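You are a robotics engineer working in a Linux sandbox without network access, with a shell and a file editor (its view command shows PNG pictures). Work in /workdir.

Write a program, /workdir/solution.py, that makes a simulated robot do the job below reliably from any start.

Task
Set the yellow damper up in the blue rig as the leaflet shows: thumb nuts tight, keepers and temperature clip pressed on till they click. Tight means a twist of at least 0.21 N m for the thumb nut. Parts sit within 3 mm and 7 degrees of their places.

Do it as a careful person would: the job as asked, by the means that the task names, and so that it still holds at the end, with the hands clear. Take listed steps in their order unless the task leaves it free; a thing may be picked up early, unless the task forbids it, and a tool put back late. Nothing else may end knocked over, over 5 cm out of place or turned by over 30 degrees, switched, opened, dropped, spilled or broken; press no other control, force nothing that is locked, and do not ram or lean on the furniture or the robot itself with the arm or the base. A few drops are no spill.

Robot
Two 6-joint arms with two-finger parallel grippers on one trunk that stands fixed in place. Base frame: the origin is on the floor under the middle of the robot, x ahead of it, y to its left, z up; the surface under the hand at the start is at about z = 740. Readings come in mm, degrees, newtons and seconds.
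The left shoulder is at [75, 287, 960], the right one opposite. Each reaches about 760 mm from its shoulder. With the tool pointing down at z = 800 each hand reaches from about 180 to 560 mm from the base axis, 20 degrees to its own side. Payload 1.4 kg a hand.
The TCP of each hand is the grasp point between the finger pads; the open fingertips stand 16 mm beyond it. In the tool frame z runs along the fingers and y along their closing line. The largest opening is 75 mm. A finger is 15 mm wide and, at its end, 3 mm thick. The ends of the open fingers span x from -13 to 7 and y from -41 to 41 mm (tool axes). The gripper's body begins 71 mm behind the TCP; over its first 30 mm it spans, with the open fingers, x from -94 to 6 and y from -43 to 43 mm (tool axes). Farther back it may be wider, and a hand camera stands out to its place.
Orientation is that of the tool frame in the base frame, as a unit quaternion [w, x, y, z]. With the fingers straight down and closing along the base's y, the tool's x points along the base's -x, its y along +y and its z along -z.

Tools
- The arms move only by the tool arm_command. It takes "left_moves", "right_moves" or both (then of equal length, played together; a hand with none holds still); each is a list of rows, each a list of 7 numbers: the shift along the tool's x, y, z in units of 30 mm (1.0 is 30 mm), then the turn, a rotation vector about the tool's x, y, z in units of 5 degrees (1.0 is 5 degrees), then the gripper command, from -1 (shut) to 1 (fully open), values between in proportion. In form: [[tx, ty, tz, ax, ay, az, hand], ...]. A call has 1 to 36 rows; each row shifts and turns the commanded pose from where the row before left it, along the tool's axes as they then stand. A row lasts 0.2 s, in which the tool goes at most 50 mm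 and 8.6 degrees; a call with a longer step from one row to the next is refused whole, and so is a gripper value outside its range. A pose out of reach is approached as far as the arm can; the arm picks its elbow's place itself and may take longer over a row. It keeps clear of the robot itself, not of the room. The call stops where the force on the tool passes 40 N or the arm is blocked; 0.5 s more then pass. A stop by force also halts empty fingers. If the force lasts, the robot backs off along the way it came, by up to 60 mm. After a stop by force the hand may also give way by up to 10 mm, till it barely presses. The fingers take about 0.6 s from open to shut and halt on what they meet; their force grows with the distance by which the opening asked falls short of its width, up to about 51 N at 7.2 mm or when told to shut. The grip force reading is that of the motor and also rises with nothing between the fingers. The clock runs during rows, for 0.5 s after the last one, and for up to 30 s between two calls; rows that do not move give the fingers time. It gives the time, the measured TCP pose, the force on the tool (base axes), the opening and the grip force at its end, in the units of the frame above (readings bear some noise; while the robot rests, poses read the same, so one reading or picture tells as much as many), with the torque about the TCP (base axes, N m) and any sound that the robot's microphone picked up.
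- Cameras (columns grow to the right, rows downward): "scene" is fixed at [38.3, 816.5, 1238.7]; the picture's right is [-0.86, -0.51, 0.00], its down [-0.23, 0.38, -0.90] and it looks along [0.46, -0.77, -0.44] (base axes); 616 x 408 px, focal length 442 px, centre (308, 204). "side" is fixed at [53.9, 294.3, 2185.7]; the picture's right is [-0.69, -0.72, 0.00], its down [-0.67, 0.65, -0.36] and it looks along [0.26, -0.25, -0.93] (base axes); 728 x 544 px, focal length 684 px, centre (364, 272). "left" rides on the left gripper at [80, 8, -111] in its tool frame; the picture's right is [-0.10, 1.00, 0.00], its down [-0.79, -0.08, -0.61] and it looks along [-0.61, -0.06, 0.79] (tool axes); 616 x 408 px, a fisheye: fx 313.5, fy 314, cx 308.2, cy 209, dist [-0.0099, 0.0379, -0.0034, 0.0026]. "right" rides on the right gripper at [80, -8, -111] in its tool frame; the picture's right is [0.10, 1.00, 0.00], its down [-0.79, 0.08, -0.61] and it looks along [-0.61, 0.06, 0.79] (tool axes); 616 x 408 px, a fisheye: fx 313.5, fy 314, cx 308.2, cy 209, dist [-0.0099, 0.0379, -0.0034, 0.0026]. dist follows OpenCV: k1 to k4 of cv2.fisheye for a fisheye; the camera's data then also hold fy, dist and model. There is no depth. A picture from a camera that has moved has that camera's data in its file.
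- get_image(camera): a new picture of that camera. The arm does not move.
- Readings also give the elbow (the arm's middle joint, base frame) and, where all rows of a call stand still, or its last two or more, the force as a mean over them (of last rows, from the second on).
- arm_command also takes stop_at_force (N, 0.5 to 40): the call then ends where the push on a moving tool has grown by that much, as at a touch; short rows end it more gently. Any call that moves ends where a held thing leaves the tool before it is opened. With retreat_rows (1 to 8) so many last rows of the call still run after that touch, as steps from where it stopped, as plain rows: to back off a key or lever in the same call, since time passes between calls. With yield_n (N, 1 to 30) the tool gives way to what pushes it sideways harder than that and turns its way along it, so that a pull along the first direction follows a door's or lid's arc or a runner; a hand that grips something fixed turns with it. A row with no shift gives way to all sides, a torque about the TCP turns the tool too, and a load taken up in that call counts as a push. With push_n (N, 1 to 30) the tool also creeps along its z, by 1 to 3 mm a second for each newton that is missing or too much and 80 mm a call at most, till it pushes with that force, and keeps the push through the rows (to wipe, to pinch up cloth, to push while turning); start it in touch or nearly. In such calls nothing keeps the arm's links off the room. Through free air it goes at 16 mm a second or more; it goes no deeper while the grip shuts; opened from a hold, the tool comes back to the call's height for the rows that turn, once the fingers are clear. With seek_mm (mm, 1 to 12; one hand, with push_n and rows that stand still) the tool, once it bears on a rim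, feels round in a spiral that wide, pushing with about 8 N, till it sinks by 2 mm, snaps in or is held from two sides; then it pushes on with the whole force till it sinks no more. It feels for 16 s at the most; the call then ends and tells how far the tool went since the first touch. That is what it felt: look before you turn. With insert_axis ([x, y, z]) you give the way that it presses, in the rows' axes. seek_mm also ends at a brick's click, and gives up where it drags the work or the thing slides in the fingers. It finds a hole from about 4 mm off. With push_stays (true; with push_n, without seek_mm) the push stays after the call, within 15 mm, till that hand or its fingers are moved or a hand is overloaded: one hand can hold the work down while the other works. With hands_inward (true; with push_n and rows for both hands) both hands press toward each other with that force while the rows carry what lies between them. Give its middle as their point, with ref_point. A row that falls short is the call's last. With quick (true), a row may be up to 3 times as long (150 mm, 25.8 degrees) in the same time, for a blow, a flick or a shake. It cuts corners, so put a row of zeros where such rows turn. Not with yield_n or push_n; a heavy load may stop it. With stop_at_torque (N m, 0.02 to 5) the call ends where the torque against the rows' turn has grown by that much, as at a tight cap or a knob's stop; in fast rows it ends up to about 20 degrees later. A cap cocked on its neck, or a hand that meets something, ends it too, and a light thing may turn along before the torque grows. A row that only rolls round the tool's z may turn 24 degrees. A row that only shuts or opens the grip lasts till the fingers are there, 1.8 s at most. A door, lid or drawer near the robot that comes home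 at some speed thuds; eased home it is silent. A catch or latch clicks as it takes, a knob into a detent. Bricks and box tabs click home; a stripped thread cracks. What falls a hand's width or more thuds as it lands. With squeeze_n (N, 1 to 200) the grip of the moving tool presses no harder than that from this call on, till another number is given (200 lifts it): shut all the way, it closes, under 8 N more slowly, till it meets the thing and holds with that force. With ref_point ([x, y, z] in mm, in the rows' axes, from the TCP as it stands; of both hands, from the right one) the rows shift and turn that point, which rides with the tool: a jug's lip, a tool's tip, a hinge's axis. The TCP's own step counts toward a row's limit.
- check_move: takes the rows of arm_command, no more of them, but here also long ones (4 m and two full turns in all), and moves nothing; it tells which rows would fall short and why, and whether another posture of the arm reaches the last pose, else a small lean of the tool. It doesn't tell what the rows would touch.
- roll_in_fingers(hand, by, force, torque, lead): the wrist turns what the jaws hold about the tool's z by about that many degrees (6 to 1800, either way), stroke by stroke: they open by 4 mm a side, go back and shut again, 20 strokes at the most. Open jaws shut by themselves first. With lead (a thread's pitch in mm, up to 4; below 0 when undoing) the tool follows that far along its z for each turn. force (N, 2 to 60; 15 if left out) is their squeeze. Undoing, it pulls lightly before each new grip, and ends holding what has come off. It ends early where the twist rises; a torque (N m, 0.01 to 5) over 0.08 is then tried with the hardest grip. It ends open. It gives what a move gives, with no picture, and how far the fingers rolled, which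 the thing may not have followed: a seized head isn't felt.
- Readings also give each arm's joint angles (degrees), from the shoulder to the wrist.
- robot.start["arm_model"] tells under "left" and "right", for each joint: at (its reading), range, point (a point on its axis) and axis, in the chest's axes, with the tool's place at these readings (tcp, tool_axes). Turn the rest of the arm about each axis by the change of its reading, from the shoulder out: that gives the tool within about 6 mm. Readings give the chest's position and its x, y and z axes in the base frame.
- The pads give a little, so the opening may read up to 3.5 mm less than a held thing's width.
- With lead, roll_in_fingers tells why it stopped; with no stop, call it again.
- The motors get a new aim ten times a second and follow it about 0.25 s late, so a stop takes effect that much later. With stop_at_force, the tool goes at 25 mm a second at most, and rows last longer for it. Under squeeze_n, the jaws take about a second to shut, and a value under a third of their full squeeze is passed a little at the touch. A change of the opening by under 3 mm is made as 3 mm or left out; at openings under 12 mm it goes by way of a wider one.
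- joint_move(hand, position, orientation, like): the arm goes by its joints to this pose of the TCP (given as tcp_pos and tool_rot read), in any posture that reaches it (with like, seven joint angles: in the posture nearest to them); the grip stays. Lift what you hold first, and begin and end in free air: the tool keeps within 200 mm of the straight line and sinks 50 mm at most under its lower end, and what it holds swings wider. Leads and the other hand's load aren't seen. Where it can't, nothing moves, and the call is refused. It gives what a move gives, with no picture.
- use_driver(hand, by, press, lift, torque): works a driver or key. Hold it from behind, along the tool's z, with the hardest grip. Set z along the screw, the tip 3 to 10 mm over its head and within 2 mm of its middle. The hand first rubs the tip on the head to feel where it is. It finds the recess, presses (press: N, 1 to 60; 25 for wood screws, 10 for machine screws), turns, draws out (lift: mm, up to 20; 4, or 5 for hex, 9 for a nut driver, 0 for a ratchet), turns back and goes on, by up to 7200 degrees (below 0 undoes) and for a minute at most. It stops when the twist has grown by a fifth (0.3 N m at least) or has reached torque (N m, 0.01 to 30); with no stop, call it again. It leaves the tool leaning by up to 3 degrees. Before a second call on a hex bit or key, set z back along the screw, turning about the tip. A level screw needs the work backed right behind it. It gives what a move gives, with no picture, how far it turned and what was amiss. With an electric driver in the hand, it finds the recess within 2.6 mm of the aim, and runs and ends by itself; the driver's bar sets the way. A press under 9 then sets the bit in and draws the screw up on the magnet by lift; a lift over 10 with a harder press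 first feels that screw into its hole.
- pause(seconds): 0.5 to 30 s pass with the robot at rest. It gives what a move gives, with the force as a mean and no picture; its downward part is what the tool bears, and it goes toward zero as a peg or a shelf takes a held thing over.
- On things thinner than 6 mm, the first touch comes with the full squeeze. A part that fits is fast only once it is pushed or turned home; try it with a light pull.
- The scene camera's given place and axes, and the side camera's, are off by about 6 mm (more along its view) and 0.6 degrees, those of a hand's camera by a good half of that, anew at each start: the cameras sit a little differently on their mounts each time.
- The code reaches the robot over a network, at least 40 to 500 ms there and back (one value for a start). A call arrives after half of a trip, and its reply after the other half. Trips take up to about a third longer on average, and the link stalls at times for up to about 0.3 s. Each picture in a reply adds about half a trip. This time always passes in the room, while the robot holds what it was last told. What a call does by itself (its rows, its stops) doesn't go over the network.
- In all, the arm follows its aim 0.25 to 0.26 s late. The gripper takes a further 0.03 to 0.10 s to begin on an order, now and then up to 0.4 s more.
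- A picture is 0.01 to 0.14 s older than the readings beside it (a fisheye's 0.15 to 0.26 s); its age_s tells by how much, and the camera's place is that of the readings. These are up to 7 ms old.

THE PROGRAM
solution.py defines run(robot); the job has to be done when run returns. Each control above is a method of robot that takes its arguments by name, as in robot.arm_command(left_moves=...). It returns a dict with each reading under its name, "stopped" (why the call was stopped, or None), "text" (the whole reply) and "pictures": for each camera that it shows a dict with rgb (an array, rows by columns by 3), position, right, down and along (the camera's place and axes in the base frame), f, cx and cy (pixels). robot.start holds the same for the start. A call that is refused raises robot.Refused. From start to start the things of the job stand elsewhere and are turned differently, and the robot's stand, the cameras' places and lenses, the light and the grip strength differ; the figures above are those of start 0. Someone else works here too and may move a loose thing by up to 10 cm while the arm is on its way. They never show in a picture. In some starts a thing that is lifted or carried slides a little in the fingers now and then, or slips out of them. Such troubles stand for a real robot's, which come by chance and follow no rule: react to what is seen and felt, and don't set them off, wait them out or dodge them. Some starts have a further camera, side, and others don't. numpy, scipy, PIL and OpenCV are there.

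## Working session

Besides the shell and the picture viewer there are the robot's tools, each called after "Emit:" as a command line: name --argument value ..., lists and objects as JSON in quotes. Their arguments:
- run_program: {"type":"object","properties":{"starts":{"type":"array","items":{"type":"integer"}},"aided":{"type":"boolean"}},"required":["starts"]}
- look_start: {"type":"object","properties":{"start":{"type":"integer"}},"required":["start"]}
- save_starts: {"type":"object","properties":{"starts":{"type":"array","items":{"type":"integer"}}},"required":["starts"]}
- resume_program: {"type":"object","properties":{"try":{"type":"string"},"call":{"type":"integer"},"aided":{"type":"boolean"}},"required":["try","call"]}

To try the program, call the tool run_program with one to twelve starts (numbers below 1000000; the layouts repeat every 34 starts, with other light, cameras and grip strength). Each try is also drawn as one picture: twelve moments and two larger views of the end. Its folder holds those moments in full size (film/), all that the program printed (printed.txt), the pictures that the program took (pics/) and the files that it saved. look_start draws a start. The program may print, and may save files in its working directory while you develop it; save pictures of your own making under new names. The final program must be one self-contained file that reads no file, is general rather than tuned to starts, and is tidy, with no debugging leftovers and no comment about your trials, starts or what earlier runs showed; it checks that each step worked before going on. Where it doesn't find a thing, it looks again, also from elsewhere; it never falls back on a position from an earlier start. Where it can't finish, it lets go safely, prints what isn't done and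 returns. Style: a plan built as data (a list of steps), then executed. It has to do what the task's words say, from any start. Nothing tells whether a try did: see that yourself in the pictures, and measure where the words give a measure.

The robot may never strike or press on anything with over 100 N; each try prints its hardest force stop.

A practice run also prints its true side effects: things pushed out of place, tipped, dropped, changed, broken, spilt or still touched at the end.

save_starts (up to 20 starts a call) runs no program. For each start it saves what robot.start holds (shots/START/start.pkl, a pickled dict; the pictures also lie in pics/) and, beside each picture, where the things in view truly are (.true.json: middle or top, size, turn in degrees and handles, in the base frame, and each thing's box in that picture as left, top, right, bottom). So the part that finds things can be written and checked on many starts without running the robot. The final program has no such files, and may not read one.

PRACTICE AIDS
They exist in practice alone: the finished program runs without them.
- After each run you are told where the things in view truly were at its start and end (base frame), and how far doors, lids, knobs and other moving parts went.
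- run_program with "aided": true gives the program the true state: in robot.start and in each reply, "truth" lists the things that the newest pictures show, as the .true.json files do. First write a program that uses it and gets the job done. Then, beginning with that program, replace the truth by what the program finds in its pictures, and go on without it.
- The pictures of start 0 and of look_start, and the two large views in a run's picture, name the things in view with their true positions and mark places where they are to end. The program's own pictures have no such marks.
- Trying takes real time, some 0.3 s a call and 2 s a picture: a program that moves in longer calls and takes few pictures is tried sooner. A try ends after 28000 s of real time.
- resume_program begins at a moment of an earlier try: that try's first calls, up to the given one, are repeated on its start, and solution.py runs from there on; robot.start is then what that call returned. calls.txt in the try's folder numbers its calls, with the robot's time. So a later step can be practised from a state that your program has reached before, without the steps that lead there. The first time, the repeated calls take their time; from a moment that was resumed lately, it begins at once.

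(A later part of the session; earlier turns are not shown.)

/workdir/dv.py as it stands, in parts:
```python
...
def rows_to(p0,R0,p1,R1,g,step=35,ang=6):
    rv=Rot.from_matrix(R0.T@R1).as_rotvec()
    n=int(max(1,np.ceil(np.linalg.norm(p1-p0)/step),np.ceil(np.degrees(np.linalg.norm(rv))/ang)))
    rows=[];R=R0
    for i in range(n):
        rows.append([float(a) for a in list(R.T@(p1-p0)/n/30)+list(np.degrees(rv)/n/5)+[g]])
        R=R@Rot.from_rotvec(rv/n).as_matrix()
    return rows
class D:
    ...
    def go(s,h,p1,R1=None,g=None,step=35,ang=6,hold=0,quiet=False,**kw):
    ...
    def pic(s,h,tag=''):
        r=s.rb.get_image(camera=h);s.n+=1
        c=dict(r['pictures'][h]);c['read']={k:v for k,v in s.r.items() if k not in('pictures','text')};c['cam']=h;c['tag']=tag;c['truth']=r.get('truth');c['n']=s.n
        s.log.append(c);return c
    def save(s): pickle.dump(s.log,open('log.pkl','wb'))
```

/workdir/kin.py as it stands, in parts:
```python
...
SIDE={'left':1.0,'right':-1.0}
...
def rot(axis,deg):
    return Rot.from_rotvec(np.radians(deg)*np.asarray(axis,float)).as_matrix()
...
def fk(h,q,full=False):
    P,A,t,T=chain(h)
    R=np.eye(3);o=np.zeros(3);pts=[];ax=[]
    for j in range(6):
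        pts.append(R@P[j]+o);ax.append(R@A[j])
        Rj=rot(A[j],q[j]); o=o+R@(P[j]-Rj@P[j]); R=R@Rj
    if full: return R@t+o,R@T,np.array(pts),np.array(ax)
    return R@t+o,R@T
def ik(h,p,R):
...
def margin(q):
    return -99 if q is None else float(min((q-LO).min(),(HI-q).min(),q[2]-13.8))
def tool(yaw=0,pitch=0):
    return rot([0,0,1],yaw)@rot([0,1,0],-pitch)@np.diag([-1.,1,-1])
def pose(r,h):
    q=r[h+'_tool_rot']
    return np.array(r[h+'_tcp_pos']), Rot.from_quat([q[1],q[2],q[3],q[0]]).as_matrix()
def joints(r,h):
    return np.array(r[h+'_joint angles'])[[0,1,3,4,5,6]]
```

Emit:
run_program --starts '[0,1,2]'

```text
start 0: the program ran to its end; ended at 68 s after 76 calls; force stops 0; side effects: none; picture: runs/005_start0/film.png
truly, at the start (base frame, mm): load cell middle [594.0, 312.0, 775.0], turned -65.0 degrees; crosshead block middle [373.0, -368.0, 775.0], turned 142.0 degrees; test damper middle [298.0, -68.0, 758.0], turned -89.0 degrees; eye spacer middle [378.0, 448.0, 746.0], turned 140.0 degrees; eye bush middle [646.0, 138.0, 753.0], turned 30.0 degrees; eye washer middle [413.0, 335.0, 760.0], turned -57.0 degrees; load weight middle [560.0, -331.0, 747.0], turned 106.0 degrees; eye spacer middle [398.0, -213.0, 746.0], turned -94.0 degrees; eye bush middle [413.0, -89.0, 753.0], turned -24.0 degrees; eye washer middle [446.0, 285.0, 760.0], turned -57.0 degrees; load weight middle [468.0, -519.0, 747.0], turned 161.0 degrees; stroke sensor middle [350.0, -67.0, 748.0], turned -88.0 degrees; load saddle middle [723.0, -280.0, 762.0], turned 171.0 degrees; thumb nut middle [474.0, 434.0, 748.0], turned 126.0 degrees; sensor keeper middle [339.0, 119.0, 747.0], turned -66.0 degrees; thumb nut middle [629.0, -270.0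, 748.0], turned 53.0 degrees
truly, at the end (base frame, mm): load cell middle [594.0, 312.0, 775.0], turned -65.0 degrees; crosshead block middle [373.0, -368.0, 775.0], turned 142.0 degrees; test damper middle [298.0, -68.0, 758.0], turned -89.0 degrees; eye spacer middle [378.0, 448.0, 746.0], turned 140.0 degrees; eye bush middle [646.0, 138.0, 753.0], turned 30.0 degrees; eye washer middle [413.0, 335.0, 760.0], turned -57.0 degrees; load weight middle [560.0, -331.0, 747.0], turned 106.0 degrees; eye spacer middle [398.0, -213.0, 746.0], turned -94.0 degrees; eye bush middle [413.0, -89.0, 753.0], turned -24.0 degrees; eye washer middle [446.0, 285.0, 760.0], turned -57.0 degrees; load weight middle [468.0, -519.0, 747.0], turned 161.0 degrees; stroke sensor middle [350.0, -67.0, 748.0], turned -88.0 degrees; load saddle middle [723.0, -280.0, 762.0], turned 171.0 degrees; thumb nut middle [474.0, 434.0, 748.0], turned 126.0 degrees; sensor keeper middle [339.0, 119.0, 747.0], turned -66.0 degrees; thumb nut middle [629.0, -270.0, 748.0], turned 53.0 degrees
1798490291.8107336 37.82109570503235

start 1: the program ran to its end; ended at 70 s after 76 calls; force stops 0; side effects: none; picture: runs/005_start1/film.png
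truly, at the start (base frame, mm): load cell middle [503.0, 507.0, 775.0], turned -8.0 degrees; crosshead block middle [469.0, -169.0, 775.0], turned 36.0 degrees; test damper middle [212.0, 187.0, 758.0], turned -84.0 degrees; eye spacer middle [218.0, 497.0, 746.0], turned 36.0 degrees; eye bush middle [537.0, 346.0, 753.0], turned 174.0 degrees; eye washer middle [391.0, 565.0, 760.0], turned -103.0 degrees; load weight middle [242.0, -22.0, 747.0], turned 162.0 degrees; eye spacer middle [217.0, -108.0, 746.0], turned -10.0 degrees; eye bush middle [517.0, 146.0, 753.0], turned -39.0 degrees; eye washer middle [378.0, 506.0, 760.0], turned -103.0 degrees; load weight middle [518.0, -27.0, 747.0], turned -176.0 degrees; stroke sensor middle [277.0, 175.0, 748.0], turned -91.0 degrees; load saddle middle [313.0, -168.0, 762.0], turned 23.0 degrees; thumb nut middle [244.0, 582.0, 748.0], turned 120.0 degrees; sensor keeper middle [220.0, 360.0, 747.0], turned -107.0 degrees; thumb nut middle [579.0, -61.0, 748.0], turned 103.0 degrees
truly, at the end (base frame, mm): load cell middle [503.0, 507.0, 775.0], turned -8.0 degrees; crosshead block middle [469.0, -169.0, 775.0], turned 36.0 degrees; test damper middle [212.0, 187.0, 758.0], turned -84.0 degrees; eye spacer middle [218.0, 497.0, 746.0], turned 36.0 degrees; eye bush middle [537.0, 346.0, 753.0], turned 174.0 degrees; eye washer middle [391.0, 565.0, 760.0], turned -103.0 degrees; load weight middle [242.0, -22.0, 747.0], turned 162.0 degrees; eye spacer middle [217.0, -108.0, 746.0], turned -10.0 degrees; eye bush middle [517.0, 146.0, 753.0], turned -39.0 degrees; eye washer middle [378.0, 506.0, 760.0], turned -103.0 degrees; load weight middle [518.0, -27.0, 747.0], turned -176.0 degrees; stroke sensor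 middle [277.0, 175.0, 748.0], turned -91.0 degrees; load saddle middle [313.0, -168.0, 762.0], turned 23.0 degrees; thumb nut middle [244.0, 582.0, 748.0], turned 120.0 degrees; sensor keeper middle [220.0, 360.0, 747.0], turned -107.0 degrees; thumb nut middle [579.0, -61.0, 748.0], turned 103.0 degrees
1798490292.5178604 39.192153453826904

start 2: the program ran to its end; ended at 89 s after 76 calls; force stops 0; side effects: none; picture: runs/005_start2/film.png
truly, at the start (base frame, mm): load cell middle [674.0, 417.0, 775.0], turned 93.0 degrees; crosshead block middle [560.0, -320.0, 775.0], turned -103.0 degrees; test damper middle [344.0, 127.0, 758.0], turned 96.0 degrees; eye spacer middle [573.0, 545.0, 746.0], turned 60.0 degrees; eye bush middle [362.0, 377.0, 753.0], turned 10.0 degrees; eye washer middle [468.0, 428.0, 760.0], turned -114.0 degrees; load weight middle [653.0, -98.0, 747.0], turned 83.0 degrees; eye spacer middle [484.0, -292.0, 746.0], turned 97.0 degrees; eye bush middle [359.0, -54.0, 753.0], turned 70.0 degrees; eye washer middle [443.0, 373.0, 760.0], turned -114.0 degrees; load weight middle [395.0, -405.0, 747.0], turned 116.0 degrees; stroke sensor middle [427.0, 37.0, 748.0], turned -80.0 degrees; load saddle middle [644.0, -252.0, 762.0], turned -156.0 degrees; thumb nut middle [404.0, 537.0, 748.0], turned -90.0 degrees; sensor keeper middle [342.0, 492.0, 747.0], turned -162.0 degrees; thumb nut middle [349.0, -132.0, 748.0], turned 157.0 degrees
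truly, at the end (base frame, mm): load cell middle [674.0, 417.0, 775.0], turned 93.0 degrees; crosshead block middle [560.0, -320.0, 775.0], turned -103.0 degrees; test damper middle [344.0, 127.0, 758.0], turned 96.0 degrees; eye spacer middle [573.0, 545.0, 746.0], turned 60.0 degrees; eye bush middle [362.0, 377.0, 753.0], turned 10.0 degrees; eye washer middle [468.0, 428.0, 760.0], turned -114.0 degrees; load weight middle [653.0, -98.0, 747.0], turned 83.0 degrees; eye spacer middle [484.0, -292.0, 746.0], turned 97.0 degrees; eye bush middle [359.0, -54.0, 753.0], turned 70.0 degrees; eye washer middle [443.0, 373.0, 760.0], turned -114.0 degrees; load weight middle [395.0, -405.0, 747.0], turned 116.0 degrees; stroke sensor middle [427.0, 37.0, 748.0], turned -80.0 degrees; load saddle middle [644.0, -252.0, 762.0], turned -156.0 degrees; thumb nut middle [404.0, 537.0, 748.0], turned -90.0 degrees; sensor keeper middle [342.0, 492.0, 747.0], turned -162.0 degrees; thumb nut middle [349.0, -132.0, 748.0], turned 157.0 degrees
1798490292.871448 47.33989405632019
```

```bash
cd /workdir; ls runs; cat > f1.py <<'E'
import pickle,glob,cv2
from kin import *
np.set_printoptions(suppress=True,precision=2,linewidth=200)
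fs=sorted(glob.glob('runs/*/fr.pkl'))
out=pickle.load(open(fs[0],'rb'))
for qs,r in out[38:]:
    h='left';q=ik(h,*pose(r,h))
    print(round(qs[h][0]-out[38][0][h][0],1),qs[h]-q,r[h+'_ft_force'],r['time_s'])
for f in fs:
  out=pickle.load(open(f,'rb'))
  for h in SIDE:
    for k in (0,38):
        e=lambda i:(out[k+i][0][h]-ik(h,*pose(out[k+i][1],h)))
        print(f[5:15],h,k,'half',(e(7)-e(21))/2,'mid',(e(7)+e(21))/2)
E
python3 f1.py
```

```text
003_start0
004_start0
005_start0
005_start1
005_start2
0.0 [ 0.38  1.44 -1.66  1.74  0.85  0.97] [-4.7, 0.5, -0.7] 36.0
0.0 [ 0.36  1.38 -1.55  0.99  0.75  0.61] [-5.4, 1.2, -1.2] 36.8
0.5 [ 0.53  1.57 -1.72  1.32  0.83  0.84] [-5.4, 1.5, -0.9] 37.6
1.0 [ 0.45  1.59 -1.53  1.09  0.76  0.71] [-6.0, 1.4, -2.2] 38.5
1.5 [ 0.42  1.36 -1.18  0.83  0.83  0.61] [-6.0, 1.7, -2.4] 39.3
2.0 [ 0.43  1.09 -0.58  0.59  0.79  0.57] [-5.2, 1.0, -2.0] 40.2
2.5 [ 0.54  1.15 -0.5   0.31  1.03  0.57] [-5.4, 0.7, -1.6] 41.0
3.0 [ 0.48  1.55 -1.07  0.76  0.88  0.81] [-4.0, 1.0, -0.7] 41.9
3.0 [ 0.44  1.5  -0.99  0.74  0.86  0.66] [-5.3, 1.5, -1.0] 42.7
3.0 [ 0.43  1.49 -0.98  0.73  0.86  0.65] [-5.5, 0.6, -1.3] 43.5
2.5 [ 0.04  0.92 -0.46  0.17  0.39  0.14] [-4.5, -0.2, -1.3] 44.4
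2.0 [-0.31  0.36  0.19 -0.43 -0.21 -0.31] [1.0, 0.1, 0.3] 45.2
1.5 [-0.48 -0.07  0.58 -0.75 -0.56 -0.73] [0.5, -0.1, 0.6] 46.1
1.0 [-0.44 -0.57  1.05 -0.8  -0.64 -0.72] [3.5, -0.2, 1.7] 46.9
0.5 [-0.53 -1.    0.97 -0.85 -0.79 -0.74] [4.3, -1.1, 1.9] 47.8
0.0 [-0.47 -1.46  0.72 -0.67 -0.68 -0.64] [4.1, -0.4, 1.5] 48.6
-0.5 [-0.33 -1.78  0.37 -0.44 -0.58 -0.57] [6.0, -1.1, 0.2] 49.4
-1.0 [-0.56 -2.25  1.06 -0.9  -0.78 -0.6 ] [2.6, -0.9, 0.4] 50.3
-1.5 [-0.44 -1.64  0.43 -0.4  -0.65 -0.55] [5.2, -0.5, 1.5] 51.1
-2.0 [-0.57 -2.15  0.91 -0.74 -0.83 -0.73] [3.4, -0.3, 0.0] 52.0
-2.5 [-0.48 -1.95  0.96 -0.87 -0.87 -0.58] [4.7, -0.6, 0.8] 53.0
-3.0 [-0.56 -1.93  0.81 -0.76 -0.92 -0.61] [4.7, -1.4, 2.0] 53.9
-3.0 [-0.5  -1.92  0.79 -0.74 -0.78 -0.45] [4.9, -0.6, 0.6] 54.7
-3.0 [-0.49 -1.92  0.81 -0.76 -0.77 -0.44] [4.5, -0.3, 0.8] 55.6
3.0 [ 0.44  2.11 -1.4   2.24  2.06  1.95] [-4.8, -0.8, -0.8] 56.4
3.0 [-0.1   1.43 -1.03  0.61  0.82  0.58] [-6.0, 1.5, -0.8] 57.3
-3.0 [ 0.22 -1.96  1.01 -1.43 -1.57 -1.23] [6.8, 0.1, 0.7] 58.2
-3.0 [ 0.28 -1.38  0.7  -0.61 -0.46 -0.41] [5.9, -0.6, 1.4] 59.1
1.5 [ 0.27  1.62 -0.86  1.38  1.63  1.65] [-5.0, -0.2, -0.8] 60.0
-1.5 [-0.15 -1.46  0.06 -0.47 -0.98 -0.91] [5.2, -0.6, 0.1] 60.9
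3.0 [ 0.5   1.71 -0.86  1.58  1.76  1.69] [-5.6, 0.6, -1.1] 61.8
3.2 [ 0.15  1.23 -0.83  0.64  0.8   0.62] [-5.6, 0.8, -1.5] 62.6
3.4 [ 0.32  1.45 -1.04  0.83  0.99  0.79] [-3.2, 0.0, -1.1] 63.4
3.6 [ 0.52  1.27 -1.09  0.76  1.03  0.87] [-5.6, 1.2, -1.0] 64.2
3.7 [ 0.58  1.4  -1.15  0.77  0.99  0.83] [-5.3, 1.5, -1.5] 65.1
3.8 [ 0.52  1.53 -1.3   0.88  1.06  0.78] [-2.3, 0.3, -0.8] 66.0
3.9 [ 0.46  1.51 -1.19  0.83  0.79  0.75] [-5.4, 1.2, -1.3] 66.8
0.0 [-0.04 -2.07  0.93 -0.75 -0.94 -0.77] [5.6, -1.4, 0.4] 67.8
005_start0 left 0 half [ 0.47  1.16 -1.12  0.76  0.78  0.69] mid [ 0.02 -0.22 -0.15  0.05  0.13  0.21]
005_start0 left 38 half [ 0.52  1.74 -0.94  0.76  0.9   0.71] mid [-0.04 -0.19 -0.13  0.   -0.02  0.1 ]
005_start0 right 0 half [ 0.43  0.95 -0.94  0.66  0.88  0.55] mid [ 0.11  0.07 -0.31  0.15  0.04  0.06]
005_start0 right 38 half [ 0.53  1.69 -1.08  0.91  0.96  0.66] mid [ 0.01 -0.16 -0.28  0.18  0.02 -0.02]
005_start1 left 0 half [ 0.4   1.09 -1.16  0.93  0.68  0.62] mid [ 0.11 -0.02 -0.23 -0.14  0.12 -0.05]
005_start1 left 38 half [ 0.38  1.82 -1.37  1.38  0.68  0.61] mid [-0.04 -0.26  0.15 -0.27  0.01 -0.13]
005_start1 right 0 half [ 0.39  1.05 -1.05  0.83  0.97  0.73] mid [-0.11 -0.   -0.26  0.01 -0.04 -0.15]
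005_start1 right 38 half [ 0.45  1.65 -1.05  0.85  0.84  0.7 ] mid [ 0.07  0.2  -0.95  0.44  0.06  0.14]
005_start2 left 0 half [ 0.42  1.27 -1.16  0.68  0.79  0.76] mid [-0.02 -0.22 -0.2  -0.01  0.    0.05]
005_start2 left 38 half [ 0.32  1.53 -1.02  0.68  0.68  0.65] mid [-0.13  0.05 -0.55  0.28 -0.05 -0.11]
005_start2 right 0 half [ 0.47  1.09 -1.14  0.74  0.71  0.52] mid [ 0.09  0.14 -0.39  0.04  0.09 -0.01]
005_start2 right 38 half [ 0.59  1.67 -1.17  0.9   0.91  0.6 ] mid [-0.02 -0.   -0.31  0.06 -0.02  0.07]
```

```bash
cd /workdir; cat > f1.py <<'E'
import pickle,glob,cv2
from kin import *
np.set_printoptions(suppress=True,precision=2,linewidth=200)
fs=sorted(glob.glob('runs/*/fr.pkl'))
out=pickle.load(open(fs[0],'rb'))
for k in (0,38):
  for qs,r in out[k:k+38][1:]:
    h='left';q=joints(r,h);p,R=pose(r,h);pc,Rc=fk(h,qs[h])
    print('%4.1f'%(qs[h][0]-out[k][0][h][0]),' '.join('%5.2f'%a for a in qs[h]-q),'|',' '.join('%5.1f'%a for a in fk(h,q)[0]-p),'|',' '.join('%5.1f'%a for a in pc-p))
  print(q)
E
python3 f1.py
```

```text
 0.0 -0.06  0.75 -0.19 -0.16  0.00 -0.36 |  -0.1  -0.1  -0.2 |   1.0   0.6  -2.9
 0.5  0.24  1.05 -0.69  0.34  0.50  0.04 |  -0.1  -0.2  -0.0 |   1.4   0.2  -1.9
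 1.0  0.74  1.15 -1.09  0.74  0.90  0.54 |   0.1   0.3   0.7 |   2.1  -0.9   0.1
 1.5  0.64  0.95 -1.29  0.84  1.10  0.64 |  -0.2  -0.0  -0.0 |   2.4  -0.2   1.1
 2.0  0.54  1.15 -1.49  0.94  0.90  0.74 |  -0.0  -0.2  -0.1 |   3.1  -0.5   0.9
 2.5  0.44  0.75 -1.09  0.74  1.00  0.74 |  -0.1  -0.1   0.1 |   2.0   0.3   1.3
 3.0  0.44  0.95 -1.29  0.74  1.00  0.94 |  -0.3  -0.5   0.0 |   2.7  -0.2   1.0
 3.0  0.44  0.95 -1.29  0.74  0.90  0.84 |  -0.2  -0.3  -0.1 |   2.9  -0.3   0.9
 3.0  0.44  0.95 -1.19  0.74  0.90  0.84 |   0.3  -0.3   0.2 |   2.8  -0.3   0.8
 2.5 -0.06  0.45 -0.69  0.34  0.40  0.24 |   0.3  -0.4   0.2 |   2.1   1.0   0.9
 2.0 -0.26 -0.05 -0.29 -0.06  0.00 -0.26 |  -0.2  -0.1  -0.4 |   1.5   1.5   0.8
 1.5 -0.36 -0.55  0.21 -0.26 -0.40 -0.56 |  -0.0   0.2  -0.5 |   0.3   1.1   1.0
 1.0 -0.46 -0.95  0.71 -0.36 -0.60 -0.76 |   0.3   0.3   0.2 |  -1.3   1.2   1.6
 0.5 -0.36 -1.45  0.81 -0.46 -0.60 -0.76 |   0.3   0.1   0.0 |  -1.0   0.5   3.2
 0.0 -0.56 -1.25  0.81 -0.56 -0.90 -0.66 |   0.0   0.1   0.1 |  -1.0   0.5   2.2
-0.5 -0.66 -1.65  1.21 -0.76 -0.90 -0.76 |  -0.1   0.2   0.3 |  -2.2   1.1   2.6
-1.0 -0.46 -1.25  0.81 -0.56 -0.70 -0.76 |   0.1  -0.2   0.1 |  -0.9   0.5   2.2
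-1.5 -0.56 -1.15  0.71 -0.46 -0.80 -0.46 |   0.3  -0.1   0.1 |  -0.8   0.4   2.3
-2.0 -0.36 -1.25  0.61 -0.46 -0.70 -0.56 |  -0.1   0.2   0.1 |  -0.4   0.2   3.0
-2.5 -0.36 -1.45  0.81 -0.56 -0.60 -0.56 |  -0.3  -0.3  -0.3 |  -1.1  -0.0   2.8
-3.0 -0.46 -1.35  1.01 -0.76 -0.70 -0.46 |   0.0   0.1   0.4 |  -1.1   0.4   2.1
-3.0 -0.36 -1.35  1.01 -0.66 -0.50 -0.26 |   0.1   0.1   0.5 |  -1.5   0.3   2.3
-3.0 -0.36 -1.35  1.01 -0.66 -0.50 -0.26 |   0.2   0.0   0.5 |  -1.4   0.2   2.3
 3.0  0.54  1.05 -1.29  1.54  1.70  1.74 |   0.1  -0.0   0.1 |  -0.3   1.0   1.4
 3.0  0.44  0.85 -0.99  0.44  0.90  0.94 |  -0.1  -0.3  -0.2 |   2.7  -0.3  -0.1
-3.0 -0.36 -1.15  0.91 -1.26 -1.40 -1.36 |   0.3  -0.1   0.0 |   2.0  -1.2   0.9
-3.0 -0.26 -1.05  0.71 -0.46 -0.50 -0.56 |  -0.0  -0.0   0.0 |  -1.0   0.0   1.7
 1.5  0.34  1.15 -1.39  1.64  1.60  1.64 |   0.6  -0.3   0.1 |  -0.0   1.4   1.4
-1.5 -0.46 -1.25  0.51 -0.76 -1.20 -1.06 |  -0.0   0.2  -0.1 |   1.5  -0.2   3.0
 3.0  0.54  1.05 -1.29  1.34  1.50  1.34 |   0.3  -0.2   0.3 |   0.7   0.6   1.4
 3.2  0.54  1.15 -1.19  0.74  0.80  0.54 |  -0.0   0.0   0.4 |   2.4  -0.6   0.1
 3.4  0.64  0.75 -1.09  0.64  1.00  0.74 |  -0.2  -0.1   0.2 |   2.4  -0.7   1.3
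 3.6  0.54  0.95 -1.19  0.74  1.00  0.64 |   0.2  -0.1   0.2 |   2.7  -0.2   0.8
 3.7  0.64  0.85 -1.09  0.64  1.00  0.74 |   0.0   0.2   0.1 |   2.6  -0.5   0.7
 3.8  0.64  0.75 -0.99  0.64  1.00  0.74 |   0.1  -0.1  -0.1 |   2.1  -0.7   0.6
 3.9  0.54  0.75 -0.99  0.54  1.00  0.74 |  -0.3  -0.0  -0.3 |   2.2  -0.2   0.3
 0.0 -0.46 -1.65  1.01 -1.26 -1.40 -1.16 |  -0.1   0.1   0.1 |   1.2  -0.8   2.7
[ -5.   12.6 105.3  64.   91.4  -4.3]
 0.0  0.35  1.37 -1.52  1.03  0.74  0.65 |   0.3  -0.0   0.1 |   0.8  -1.4  -4.1
 0.5  0.55  1.47 -1.42  1.13  0.84  0.85 |   0.3   0.2   0.6 |  -0.2  -2.7  -4.9
 1.0  0.45  1.47 -1.32  0.93  0.84  0.75 |   0.0  -0.2  -0.1 |  -0.0  -2.1  -6.0
 1.5  0.45  1.47 -1.32  0.83  0.84  0.55 |  -0.4   0.3   0.2 |  -0.1  -1.6  -5.7
 2.0  0.45  0.97 -0.42  0.43  0.84  0.55 |  -0.1   0.1  -0.3 |  -1.2  -1.6  -6.2
 2.5  0.45  1.17 -0.62  0.43  0.94  0.55 |  -0.0  -0.5  -0.4 |  -0.5  -1.9  -7.0
 3.0  0.45  1.47 -1.02  0.73  0.84  0.75 |  -0.1  -0.1  -0.5 |  -0.6  -2.0  -7.7
 3.0  0.35  1.47 -0.92  0.73  0.74  0.65 |   0.1  -0.4   0.1 |  -0.7  -1.6  -7.6
 3.0  0.35  1.47 -0.92  0.73  0.74  0.65 |   0.1  -0.3   0.1 |  -0.7  -1.5  -7.6
 2.5  0.05  0.87 -0.42  0.13  0.34  0.15 |  -0.1   0.2  -0.2 |   0.4   0.6  -5.3
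 2.0 -0.35  0.47  0.08 -0.27 -0.16 -0.35 |   0.3  -0.5   0.4 |   1.1   2.1  -3.7
 1.5 -0.45 -0.03  0.58 -0.67 -0.56 -0.75 |   0.4   0.3   0.3 |   1.3   2.8  -2.0
 1.0 -0.45 -0.53  0.98 -0.77 -0.66 -0.75 |  -0.1  -0.0   0.0 |  -0.0   2.4  -0.1
 0.5 -0.55 -0.93  0.98 -0.87 -0.76 -0.75 |  -0.0  -0.2   0.6 |   0.9   2.6   3.8
 0.0 -0.45 -1.43  0.68 -0.67 -0.76 -0.65 |  -0.1   0.4   0.1 |   1.4   2.3   8.6
-0.5 -0.35 -1.83  0.38 -0.47 -0.56 -0.55 |  -0.2  -0.1  -0.4 |   1.9   1.4  12.7
-1.0 -0.55 -2.13  0.88 -0.77 -0.86 -0.65 |  -0.1   0.3   0.2 |   1.6   2.8  13.5
-1.5 -0.45 -1.63  0.48 -0.47 -0.66 -0.55 |  -0.1   0.0   0.3 |   1.3   2.2  11.4
-2.0 -0.55 -2.13  0.98 -0.77 -0.86 -0.65 |   0.2   0.3   0.5 |   1.2   2.9  13.4
-2.5 -0.45 -1.93  0.98 -0.87 -0.86 -0.55 |   0.1   0.3   0.3 |   1.3   1.9  11.6
-3.0 -0.55 -1.93  0.68 -0.67 -0.86 -0.55 |  -0.2  -0.0  -0.6 |   1.4   2.4  12.2
-3.0 -0.55 -1.93  0.68 -0.67 -0.76 -0.45 |  -0.2  -0.4  -0.6 |   1.4   2.2  12.2
-3.0 -0.55 -1.83  0.68 -0.67 -0.76 -0.45 |  -0.1  -0.5   0.1 |   1.4   2.1  12.1
 3.0  0.45  1.97 -1.22  2.13  2.04  1.95 |   0.2   0.1  -0.3 |  -5.4   1.6 -11.0
 3.0 -0.05  1.47 -1.12  0.63  0.84  0.65 |  -0.2   0.5  -0.0 |   0.7   2.7  -6.8
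-3.0  0.25 -1.93  0.88 -1.37 -1.56 -1.25 |  -0.2   0.2  -0.3 |   3.0  -5.7  11.8
-3.0  0.25 -1.43  0.68 -0.67 -0.56 -0.45 |  -0.3   0.0  -0.5 |   0.5  -3.5   8.2
 1.5  0.25  1.77 -1.02  1.53  1.64  1.65 |   0.1  -0.2   0.5 |  -3.4   1.6  -9.5
-1.5 -0.15 -1.53  0.28 -0.67 -1.06 -0.95 |  -0.0   0.2   0.4 |   2.6  -1.1  11.7
 3.0  0.45  1.77 -1.02  1.73  1.64  1.65 |   0.0  -0.1  -0.2 |  -4.6   0.3 -10.1
 3.2  0.15  1.17 -0.82  0.63  0.84  0.65 |  -0.1  -0.0  -0.5 |  -0.4   0.7  -6.2
 3.4  0.35  1.47 -1.02  0.83  1.04  0.75 |   0.1   0.1   0.2 |  -0.7  -0.3  -7.0
 3.6  0.45  1.27 -1.02  0.73  1.04  0.85 |   0.0  -0.6   0.3 |  -0.3  -2.0  -5.3
 3.7  0.55  1.27 -0.92  0.63  1.04  0.85 |   0.1  -0.4  -0.0 |  -0.3  -2.6  -6.0
 3.8  0.55  1.47 -1.12  0.73  1.14  0.85 |  -0.0   0.1   0.3 |  -0.2  -1.9  -6.4
 3.9  0.45  1.47 -1.12  0.83  0.74  0.75 |   0.3   0.1   0.0 |  -0.5  -2.1  -6.7
 0.0 -0.05 -2.13  0.98 -0.87 -0.96 -0.75 |  -0.3   0.1  -0.2 |   1.0  -1.9  12.6
[ 6.  48.7 51.2 67.2 92.5  6.5]
```

```bash
cd /workdir; cat >> dv.py <<'E'
    def settle(s,h,p,R,n=2):
        qd=ik(h,np.array(p,float),R)
        for i in range(n):
            q=ik(h,*pose(s.r,h));qc=ik(h,*s.cmd[h])
            if q is None or qc is None: return
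            qc=qc+(qd-q)
            qc[2]=max(qc[2],16)
            s.go(h,*fk(h,qc),hold=2,quiet=True)
    def over(s,h,p,R,zs=930):
        p0,R0=s.cmd[h]
        p=np.array(p,float)
        q0=ik(h,p0,R0);q1=ik(h,p,R)
        pts=[]
        n=int(np.ceil(max(np.linalg.norm(p-p0)/25,np.abs(q1-q0).max()/5,1)))
        rows=[]
        for i in range(1,n+1):
            a,A=fk(h,q0+(q1-q0)*i/n)
            lift=max(0,p0[2]+(p[2]-p0[2])*i/n-a[2]); a=a+[0,0,lift]
            if margin(ik(h,a,A))<1: a,A=fk(h,q0+(q1-q0)*i/n)
            rows+=rows_to(*s.cmd[h],a,A,s.g[h],45,8);s.cmd[h]=(a,A)
        rows+=[[0]*6+[s.g[h]]]*3
        for i in range(0,len(rows),36):
            s.r=s.rb.arm_command(**{h+'_moves':rows[i:i+36]});s.n+=1
            if s.r['stopped']: print('STOP',s.r['stopped'])
E
cat > solution.py <<'E'
import sys; sys.path.insert(0,'/workdir')
from dv import *
def run(robot):
    d=D(robot); rng=np.random.default_rng(1)
    T=robot.start['truth']
    d.over('left',[300,450,980],tool());d.over('right',[300,-450,980],tool())
    def view(h,P,yaw,pitch,clear,tag,back=25):
        R=tool(yaw,pitch)
        p=np.array(P,float)-R[:,2]*clear-R[:,0]*back
        cam=p+R@[80,0,-111]
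        if margin(ik(h,p,R))<5 or cam[2]<880: return False
        up=p.copy();up[2]=max(p[2],890)
        p0,R0=d.cmd[h];u0=p0.copy();u0[2]=max(p0[2],890)
        if np.linalg.norm(p[:2]-p0[:2])>30 or p0[2]>870:
            if margin(ik(h,up,R))<2: return False
            if margin(ik(h,u0,R0))>2: d.over(h,u0,R0)
            d.over(h,up,R)
        d.over(h,p,R); d.pic(h,tag); return True
    rig=np.array([500,-25,750.])
    seen=set()
    extra=[dict(name='clip',centre=[300,365,760],foot_top_z=[740,790])]
    for h in SIDE:
        k=0
        while k<26:
            P=rig+[rng.uniform(-50,50),SIDE[h]*rng.uniform(-60,220),0]
            pitch=rng.choice([0,0,10,20,35]);R=tool(rng.uniform(-100,100),pitch)@rot([1,0,0],rng.uniform(-10,10))
            p=P.copy();p[2]=rng.uniform(885,950)
            if margin(ik(h,p,R))<5: continue
            d.over(h,p,R);d.pic(h,'rig');k+=1
        for t in T+extra:
            c=np.array(t['centre'],float)
            if t['name'] in seen or (c[1]>-60)!=(h=='left'): continue
            seen.add(t['name'])
            ends=[0] if t['name'] not in('test damper','stroke sensor') else [-90,0,90]
            for e in ends:
                P=c+[0,e,0];P[2]=t['foot_top_z'][1]
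                az=np.degrees(np.arctan2(P[1]-300*SIDE[h],P[0]-60))
                k=0
                for yaw,pitch in ((0,0),(70,0),(-70,0),(0,20),(40,25),(-40,25),(0,40),(15,45),(-15,55)):
                    if k>=(4 if len(ends)==1 else 2): break
                    k+=view(h,P,az+yaw,pitch,55 if pitch<30 else 75,t['name'],-15)
        p0,R0=d.cmd[h];d.over(h,[min(p0[0],450),p0[1],930],tool(0,20))
        d.over(h,[300,450*SIDE[h],980],tool())
    d.save()
E
```

```text
(no output)
```

Emit:
run_program --starts '[0]' --aided true

```text
start 0: the program ran to its end; ended at 487 s after 220 calls; force stops 0; side effects: none; picture: runs/006_start0/film.png
truly, at the start (base frame, mm): load cell middle [594.0, 312.0, 775.0], turned -65.0 degrees; crosshead block middle [373.0, -368.0, 775.0], turned 142.0 degrees; test damper middle [298.0, -68.0, 758.0], turned -89.0 degrees; eye spacer middle [378.0, 448.0, 746.0], turned 140.0 degrees; eye bush middle [646.0, 138.0, 753.0], turned 30.0 degrees; eye washer middle [413.0, 335.0, 760.0], turned -57.0 degrees; load weight middle [560.0, -331.0, 747.0], turned 106.0 degrees; eye spacer middle [398.0, -213.0, 746.0], turned -94.0 degrees; eye bush middle [413.0, -89.0, 753.0], turned -24.0 degrees; eye washer middle [446.0, 285.0, 760.0], turned -57.0 degrees; load weight middle [468.0, -519.0, 747.0], turned 161.0 degrees; stroke sensor middle [350.0, -67.0, 748.0], turned -88.0 degrees; load saddle middle [723.0, -280.0, 762.0], turned 171.0 degrees; thumb nut middle [474.0, 434.0, 748.0], turned 126.0 degrees; sensor keeper middle [339.0, 119.0, 747.0], turned -66.0 degrees; thumb nut middle [629.0, -270.0, 748.0], turned 53.0 degrees
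truly, at the end (base frame, mm): load cell middle [594.0, 312.0, 775.0], turned -65.0 degrees; crosshead block middle [373.0, -368.0, 775.0], turned 142.0 degrees; test damper middle [298.0, -68.0, 758.0], turned -89.0 degrees; eye spacer middle [378.0, 448.0, 746.0], turned 140.0 degrees; eye bush middle [646.0, 138.0, 753.0], turned 30.0 degrees; eye washer middle [413.0, 335.0, 760.0], turned -57.0 degrees; load weight middle [560.0, -331.0, 747.0], turned 106.0 degrees; eye spacer middle [398.0, -213.0, 746.0], turned -94.0 degrees; eye bush middle [413.0, -89.0, 753.0], turned -24.0 degrees; eye washer middle [446.0, 285.0, 760.0], turned -57.0 degrees; load weight middle [468.0, -519.0, 747.0], turned 161.0 degrees; stroke sensor middle [350.0, -67.0, 748.0], turned -88.0 degrees; load saddle middle [723.0, -280.0, 762.0], turned 171.0 degrees; thumb nut middle [474.0, 434.0, 748.0], turned 126.0 degrees; sensor keeper middle [339.0, 119.0, 747.0], turned -66.0 degrees; thumb nut middle [629.0, -270.0, 748.0], turned 53.0 degrees
```

```bash
cd /workdir; df -h . | tail -1; python3 -c "
import pickle,cv2,numpy as np
L=pickle.load(open('runs/006_start0/log.pkl','rb'))
print([(i,c['cam'][0],c['tag']) for i,c in enumerate(L) if c['tag']!='rig'])
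ims=[]
for i,c in enumerate(L):
    if c['tag'] in('rig','test damper','stroke sensor'): continue
    im=c['rgb'][130:330,200:416,::-1].copy()
    cv2.putText(im,str(i),(2,14),0,0.5,(0,0,255),1);ims.append(im)
while len(ims)%8: ims.append(ims[0]*0)
cv2.imwrite('v/a.png',np.vstack([np.hstack(ims[i:i+8]) for i in range(0,len(ims),8)]))
"
```

```text
/dev/vda        252G  1.9G   80G   3% /
[(26, 'l', 'load cell'), (27, 'l', 'load cell'), (28, 'l', 'load cell'), (29, 'l', 'load cell'), (30, 'l', 'eye spacer'), (31, 'l', 'eye spacer'), (32, 'l', 'eye spacer'), (33, 'l', 'eye washer'), (34, 'l', 'eye washer'), (35, 'l', 'eye washer'), (36, 'l', 'eye washer'), (37, 'l', 'thumb nut'), (38, 'l', 'thumb nut'), (39, 'l', 'thumb nut'), (40, 'l', 'sensor keeper'), (41, 'l', 'sensor keeper'), (42, 'l', 'sensor keeper'), (43, 'l', 'clip'), (44, 'l', 'clip'), (45, 'l', 'clip'), (46, 'l', 'clip'), (73, 'r', 'crosshead block'), (74, 'r', 'crosshead block'), (75, 'r', 'crosshead block'), (76, 'r', 'crosshead block'), (77, 'r', 'test damper'), (78, 'r', 'test damper'), (79, 'r', 'test damper'), (80, 'r', 'test damper'), (81, 'r', 'test damper'), (82, 'r', 'test damper'), (83, 'r', 'stroke sensor'), (84, 'r', 'stroke sensor'), (85, 'r', 'stroke sensor'), (86, 'r', 'stroke sensor'), (87, 'r', 'stroke sensor'), (88, 'r', 'stroke sensor')]
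```

View /workdir/v/a.png

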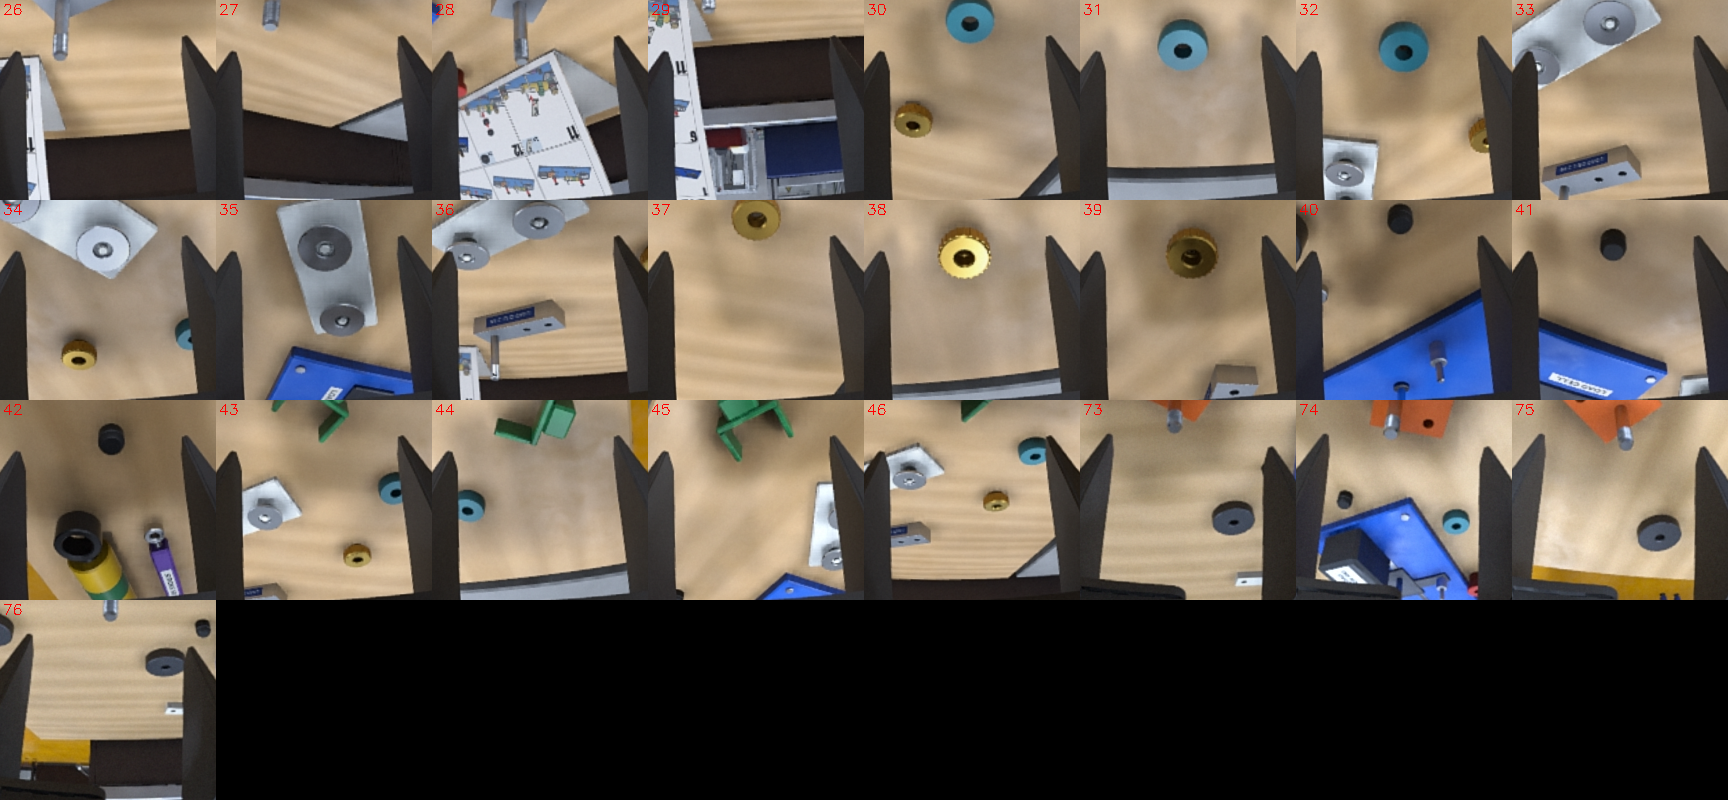

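```bash
cd /workdir; cat > crop.py <<'E'
import pickle,cv2,numpy as np,sys
def sheet(items,out='v/a.png',cols=4,size=430):
    ims=[]
    for im,(u,v,w),lab in items:
        M=np.array([[size/w,0,size/2-u*size/w],[0,size/w,size/2-v*size/w]])
        o=cv2.warpAffine(np.ascontiguousarray(im[...,::-1]),M,(size,size),flags=cv2.INTER_LANCZOS4)
        cv2.putText(o,str(lab),(2,16),0,0.55,(0,0,255),2);ims.append(o)
    while len(ims)%cols: ims.append(ims[0]*0)
    cv2.imwrite(out,np.vstack([np.hstack(ims[i:i+cols]) for i in range(0,len(ims),cols)]))
E
python3 -c "
from crop import *
L=pickle.load(open('runs/006_start0/log.pkl','rb'))
it=[(26,260,120,180),(28,290,120,180),(36,300,130,180),(35,310,200,160),(43,300,100,140),(44,305,130,140),(45,305,125,140),(46,320,90,140),(74,310,110,150),(76,310,80,150),(38,315,187,80),(42,310,220,170),(77,310,140,200),(81,310,140,200),(83,310,160,150),(87,310,160,150)]
sheet([(L[i]['rgb'],(u,v,w),i) for i,u,v,w in it])
"
```

```text
(no output)
```

View /workdir/v/a.png

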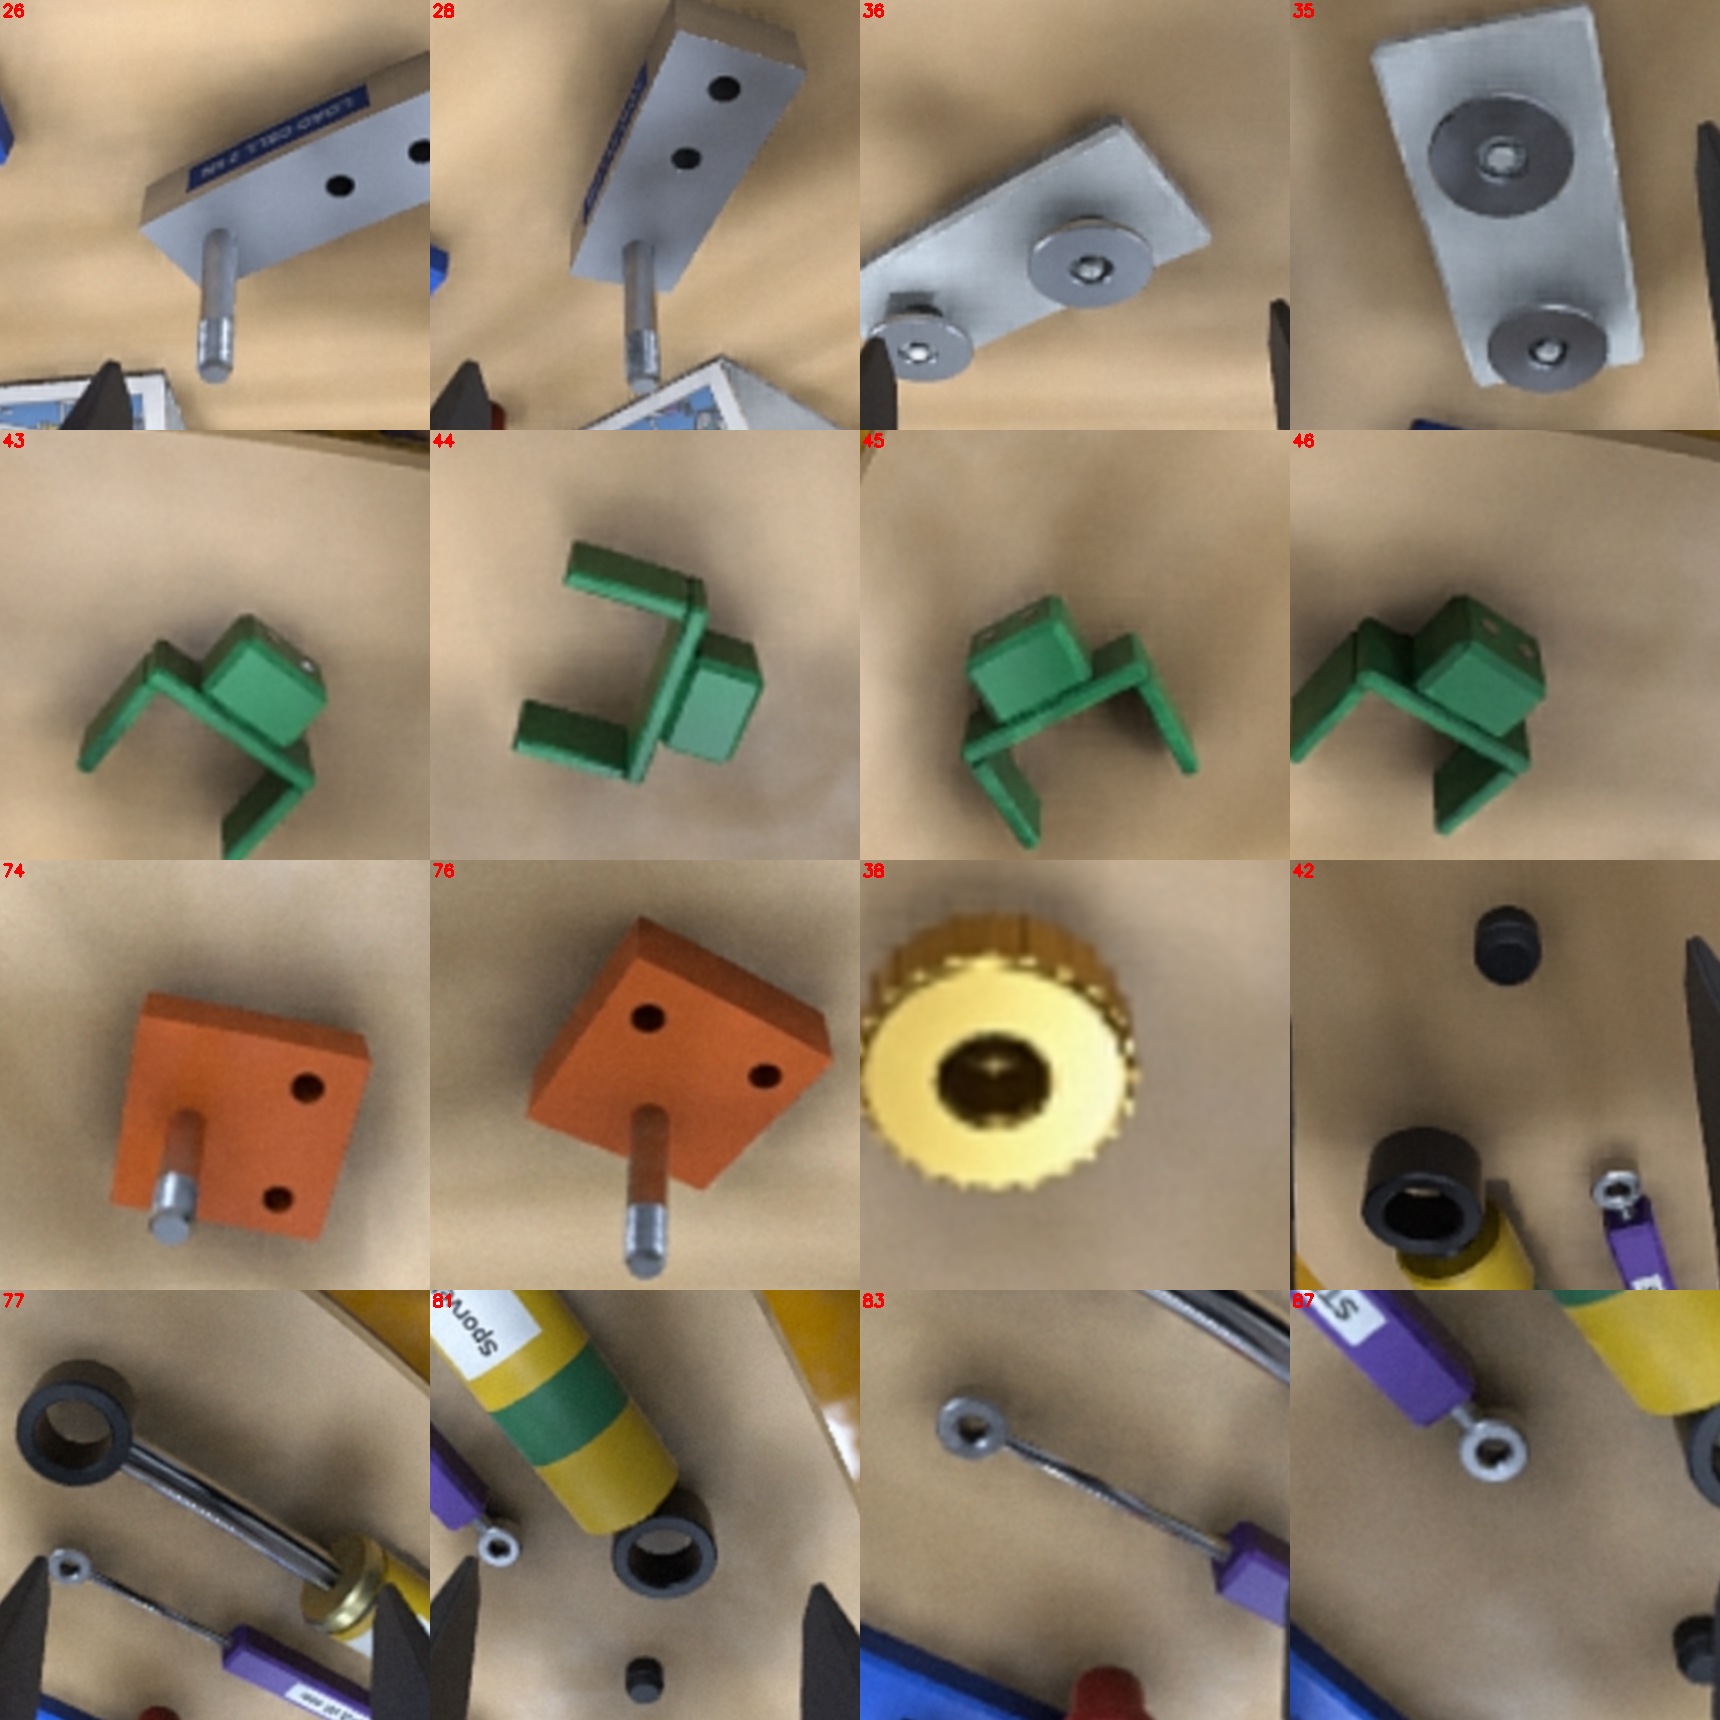

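```bash
cd /workdir; python3 -c "
import json,glob,collections,numpy as np
D=collections.defaultdict(list)
for i in range(34):
    seen={}
    for f in glob.glob(f'shots/{i}/pics/*.true.json'):
        for t in json.load(open(f))['things']:
            seen[(t['name'],tuple(t['centre']))]=t
    for t in seen.values():
        x,y,z=t['centre']; D[t['name']].append((int(min(np.hypot(x-60,y-300),np.hypot(x-60,y+300))),i))
for k,v in D.items(): v.sort(); print(k,v[:2],v[-6:])
"
python3 -c "
from crop import *
L=pickle.load(open('runs/006_start0/log.pkl','rb'))
ims=[L[i]['rgb'][...,::-1] for i in (0,3,5,9,12,48,50,53,57)]
cv2.imwrite('v/a.png',np.vstack([np.hstack(ims[i:i+3]) for i in range(0,9,3)]))
"
```

```text
load cell [(240, 7), (245, 26)] [(625, 2), (627, 19), (628, 6), (645, 28), (658, 12), (662, 5)]
crosshead block [(225, 29), (250, 7)] [(618, 24), (632, 18), (644, 25), (661, 15), (673, 30), (721, 12)]
test damper [(185, 17), (189, 1)] [(363, 12), (366, 32), (383, 25), (387, 5), (394, 14), (462, 15)]
eye spacer [(180, 7), (182, 16)] [(538, 23), (561, 30), (566, 22), (568, 2), (588, 13), (679, 12)]
eye bush [(154, 17), (178, 20)] [(615, 31), (622, 13), (628, 5), (644, 24), (662, 18), (674, 19)]
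eye washer [(230, 21), (267, 21)] [(527, 28), (531, 19), (534, 6), (536, 19), (538, 6), (550, 28)]
load weight [(159, 20), (181, 10)] [(553, 19), (568, 5), (582, 15), (626, 2), (680, 33), (704, 32)]
stroke sensor [(250, 1), (253, 3)] [(417, 5), (423, 6), (451, 2), (461, 12), (498, 15), (530, 19)]
load saddle [(178, 26), (252, 17)] [(585, 2), (600, 19), (620, 28), (628, 6), (661, 14), (663, 0)]
thumb nut [(158, 20), (162, 17)] [(570, 22), (571, 1), (573, 13), (575, 23), (605, 14), (620, 30)]
sensor keeper [(169, 16), (170, 1)] [(532, 20), (562, 6), (601, 18), (627, 7), (648, 13), (661, 15)]
```

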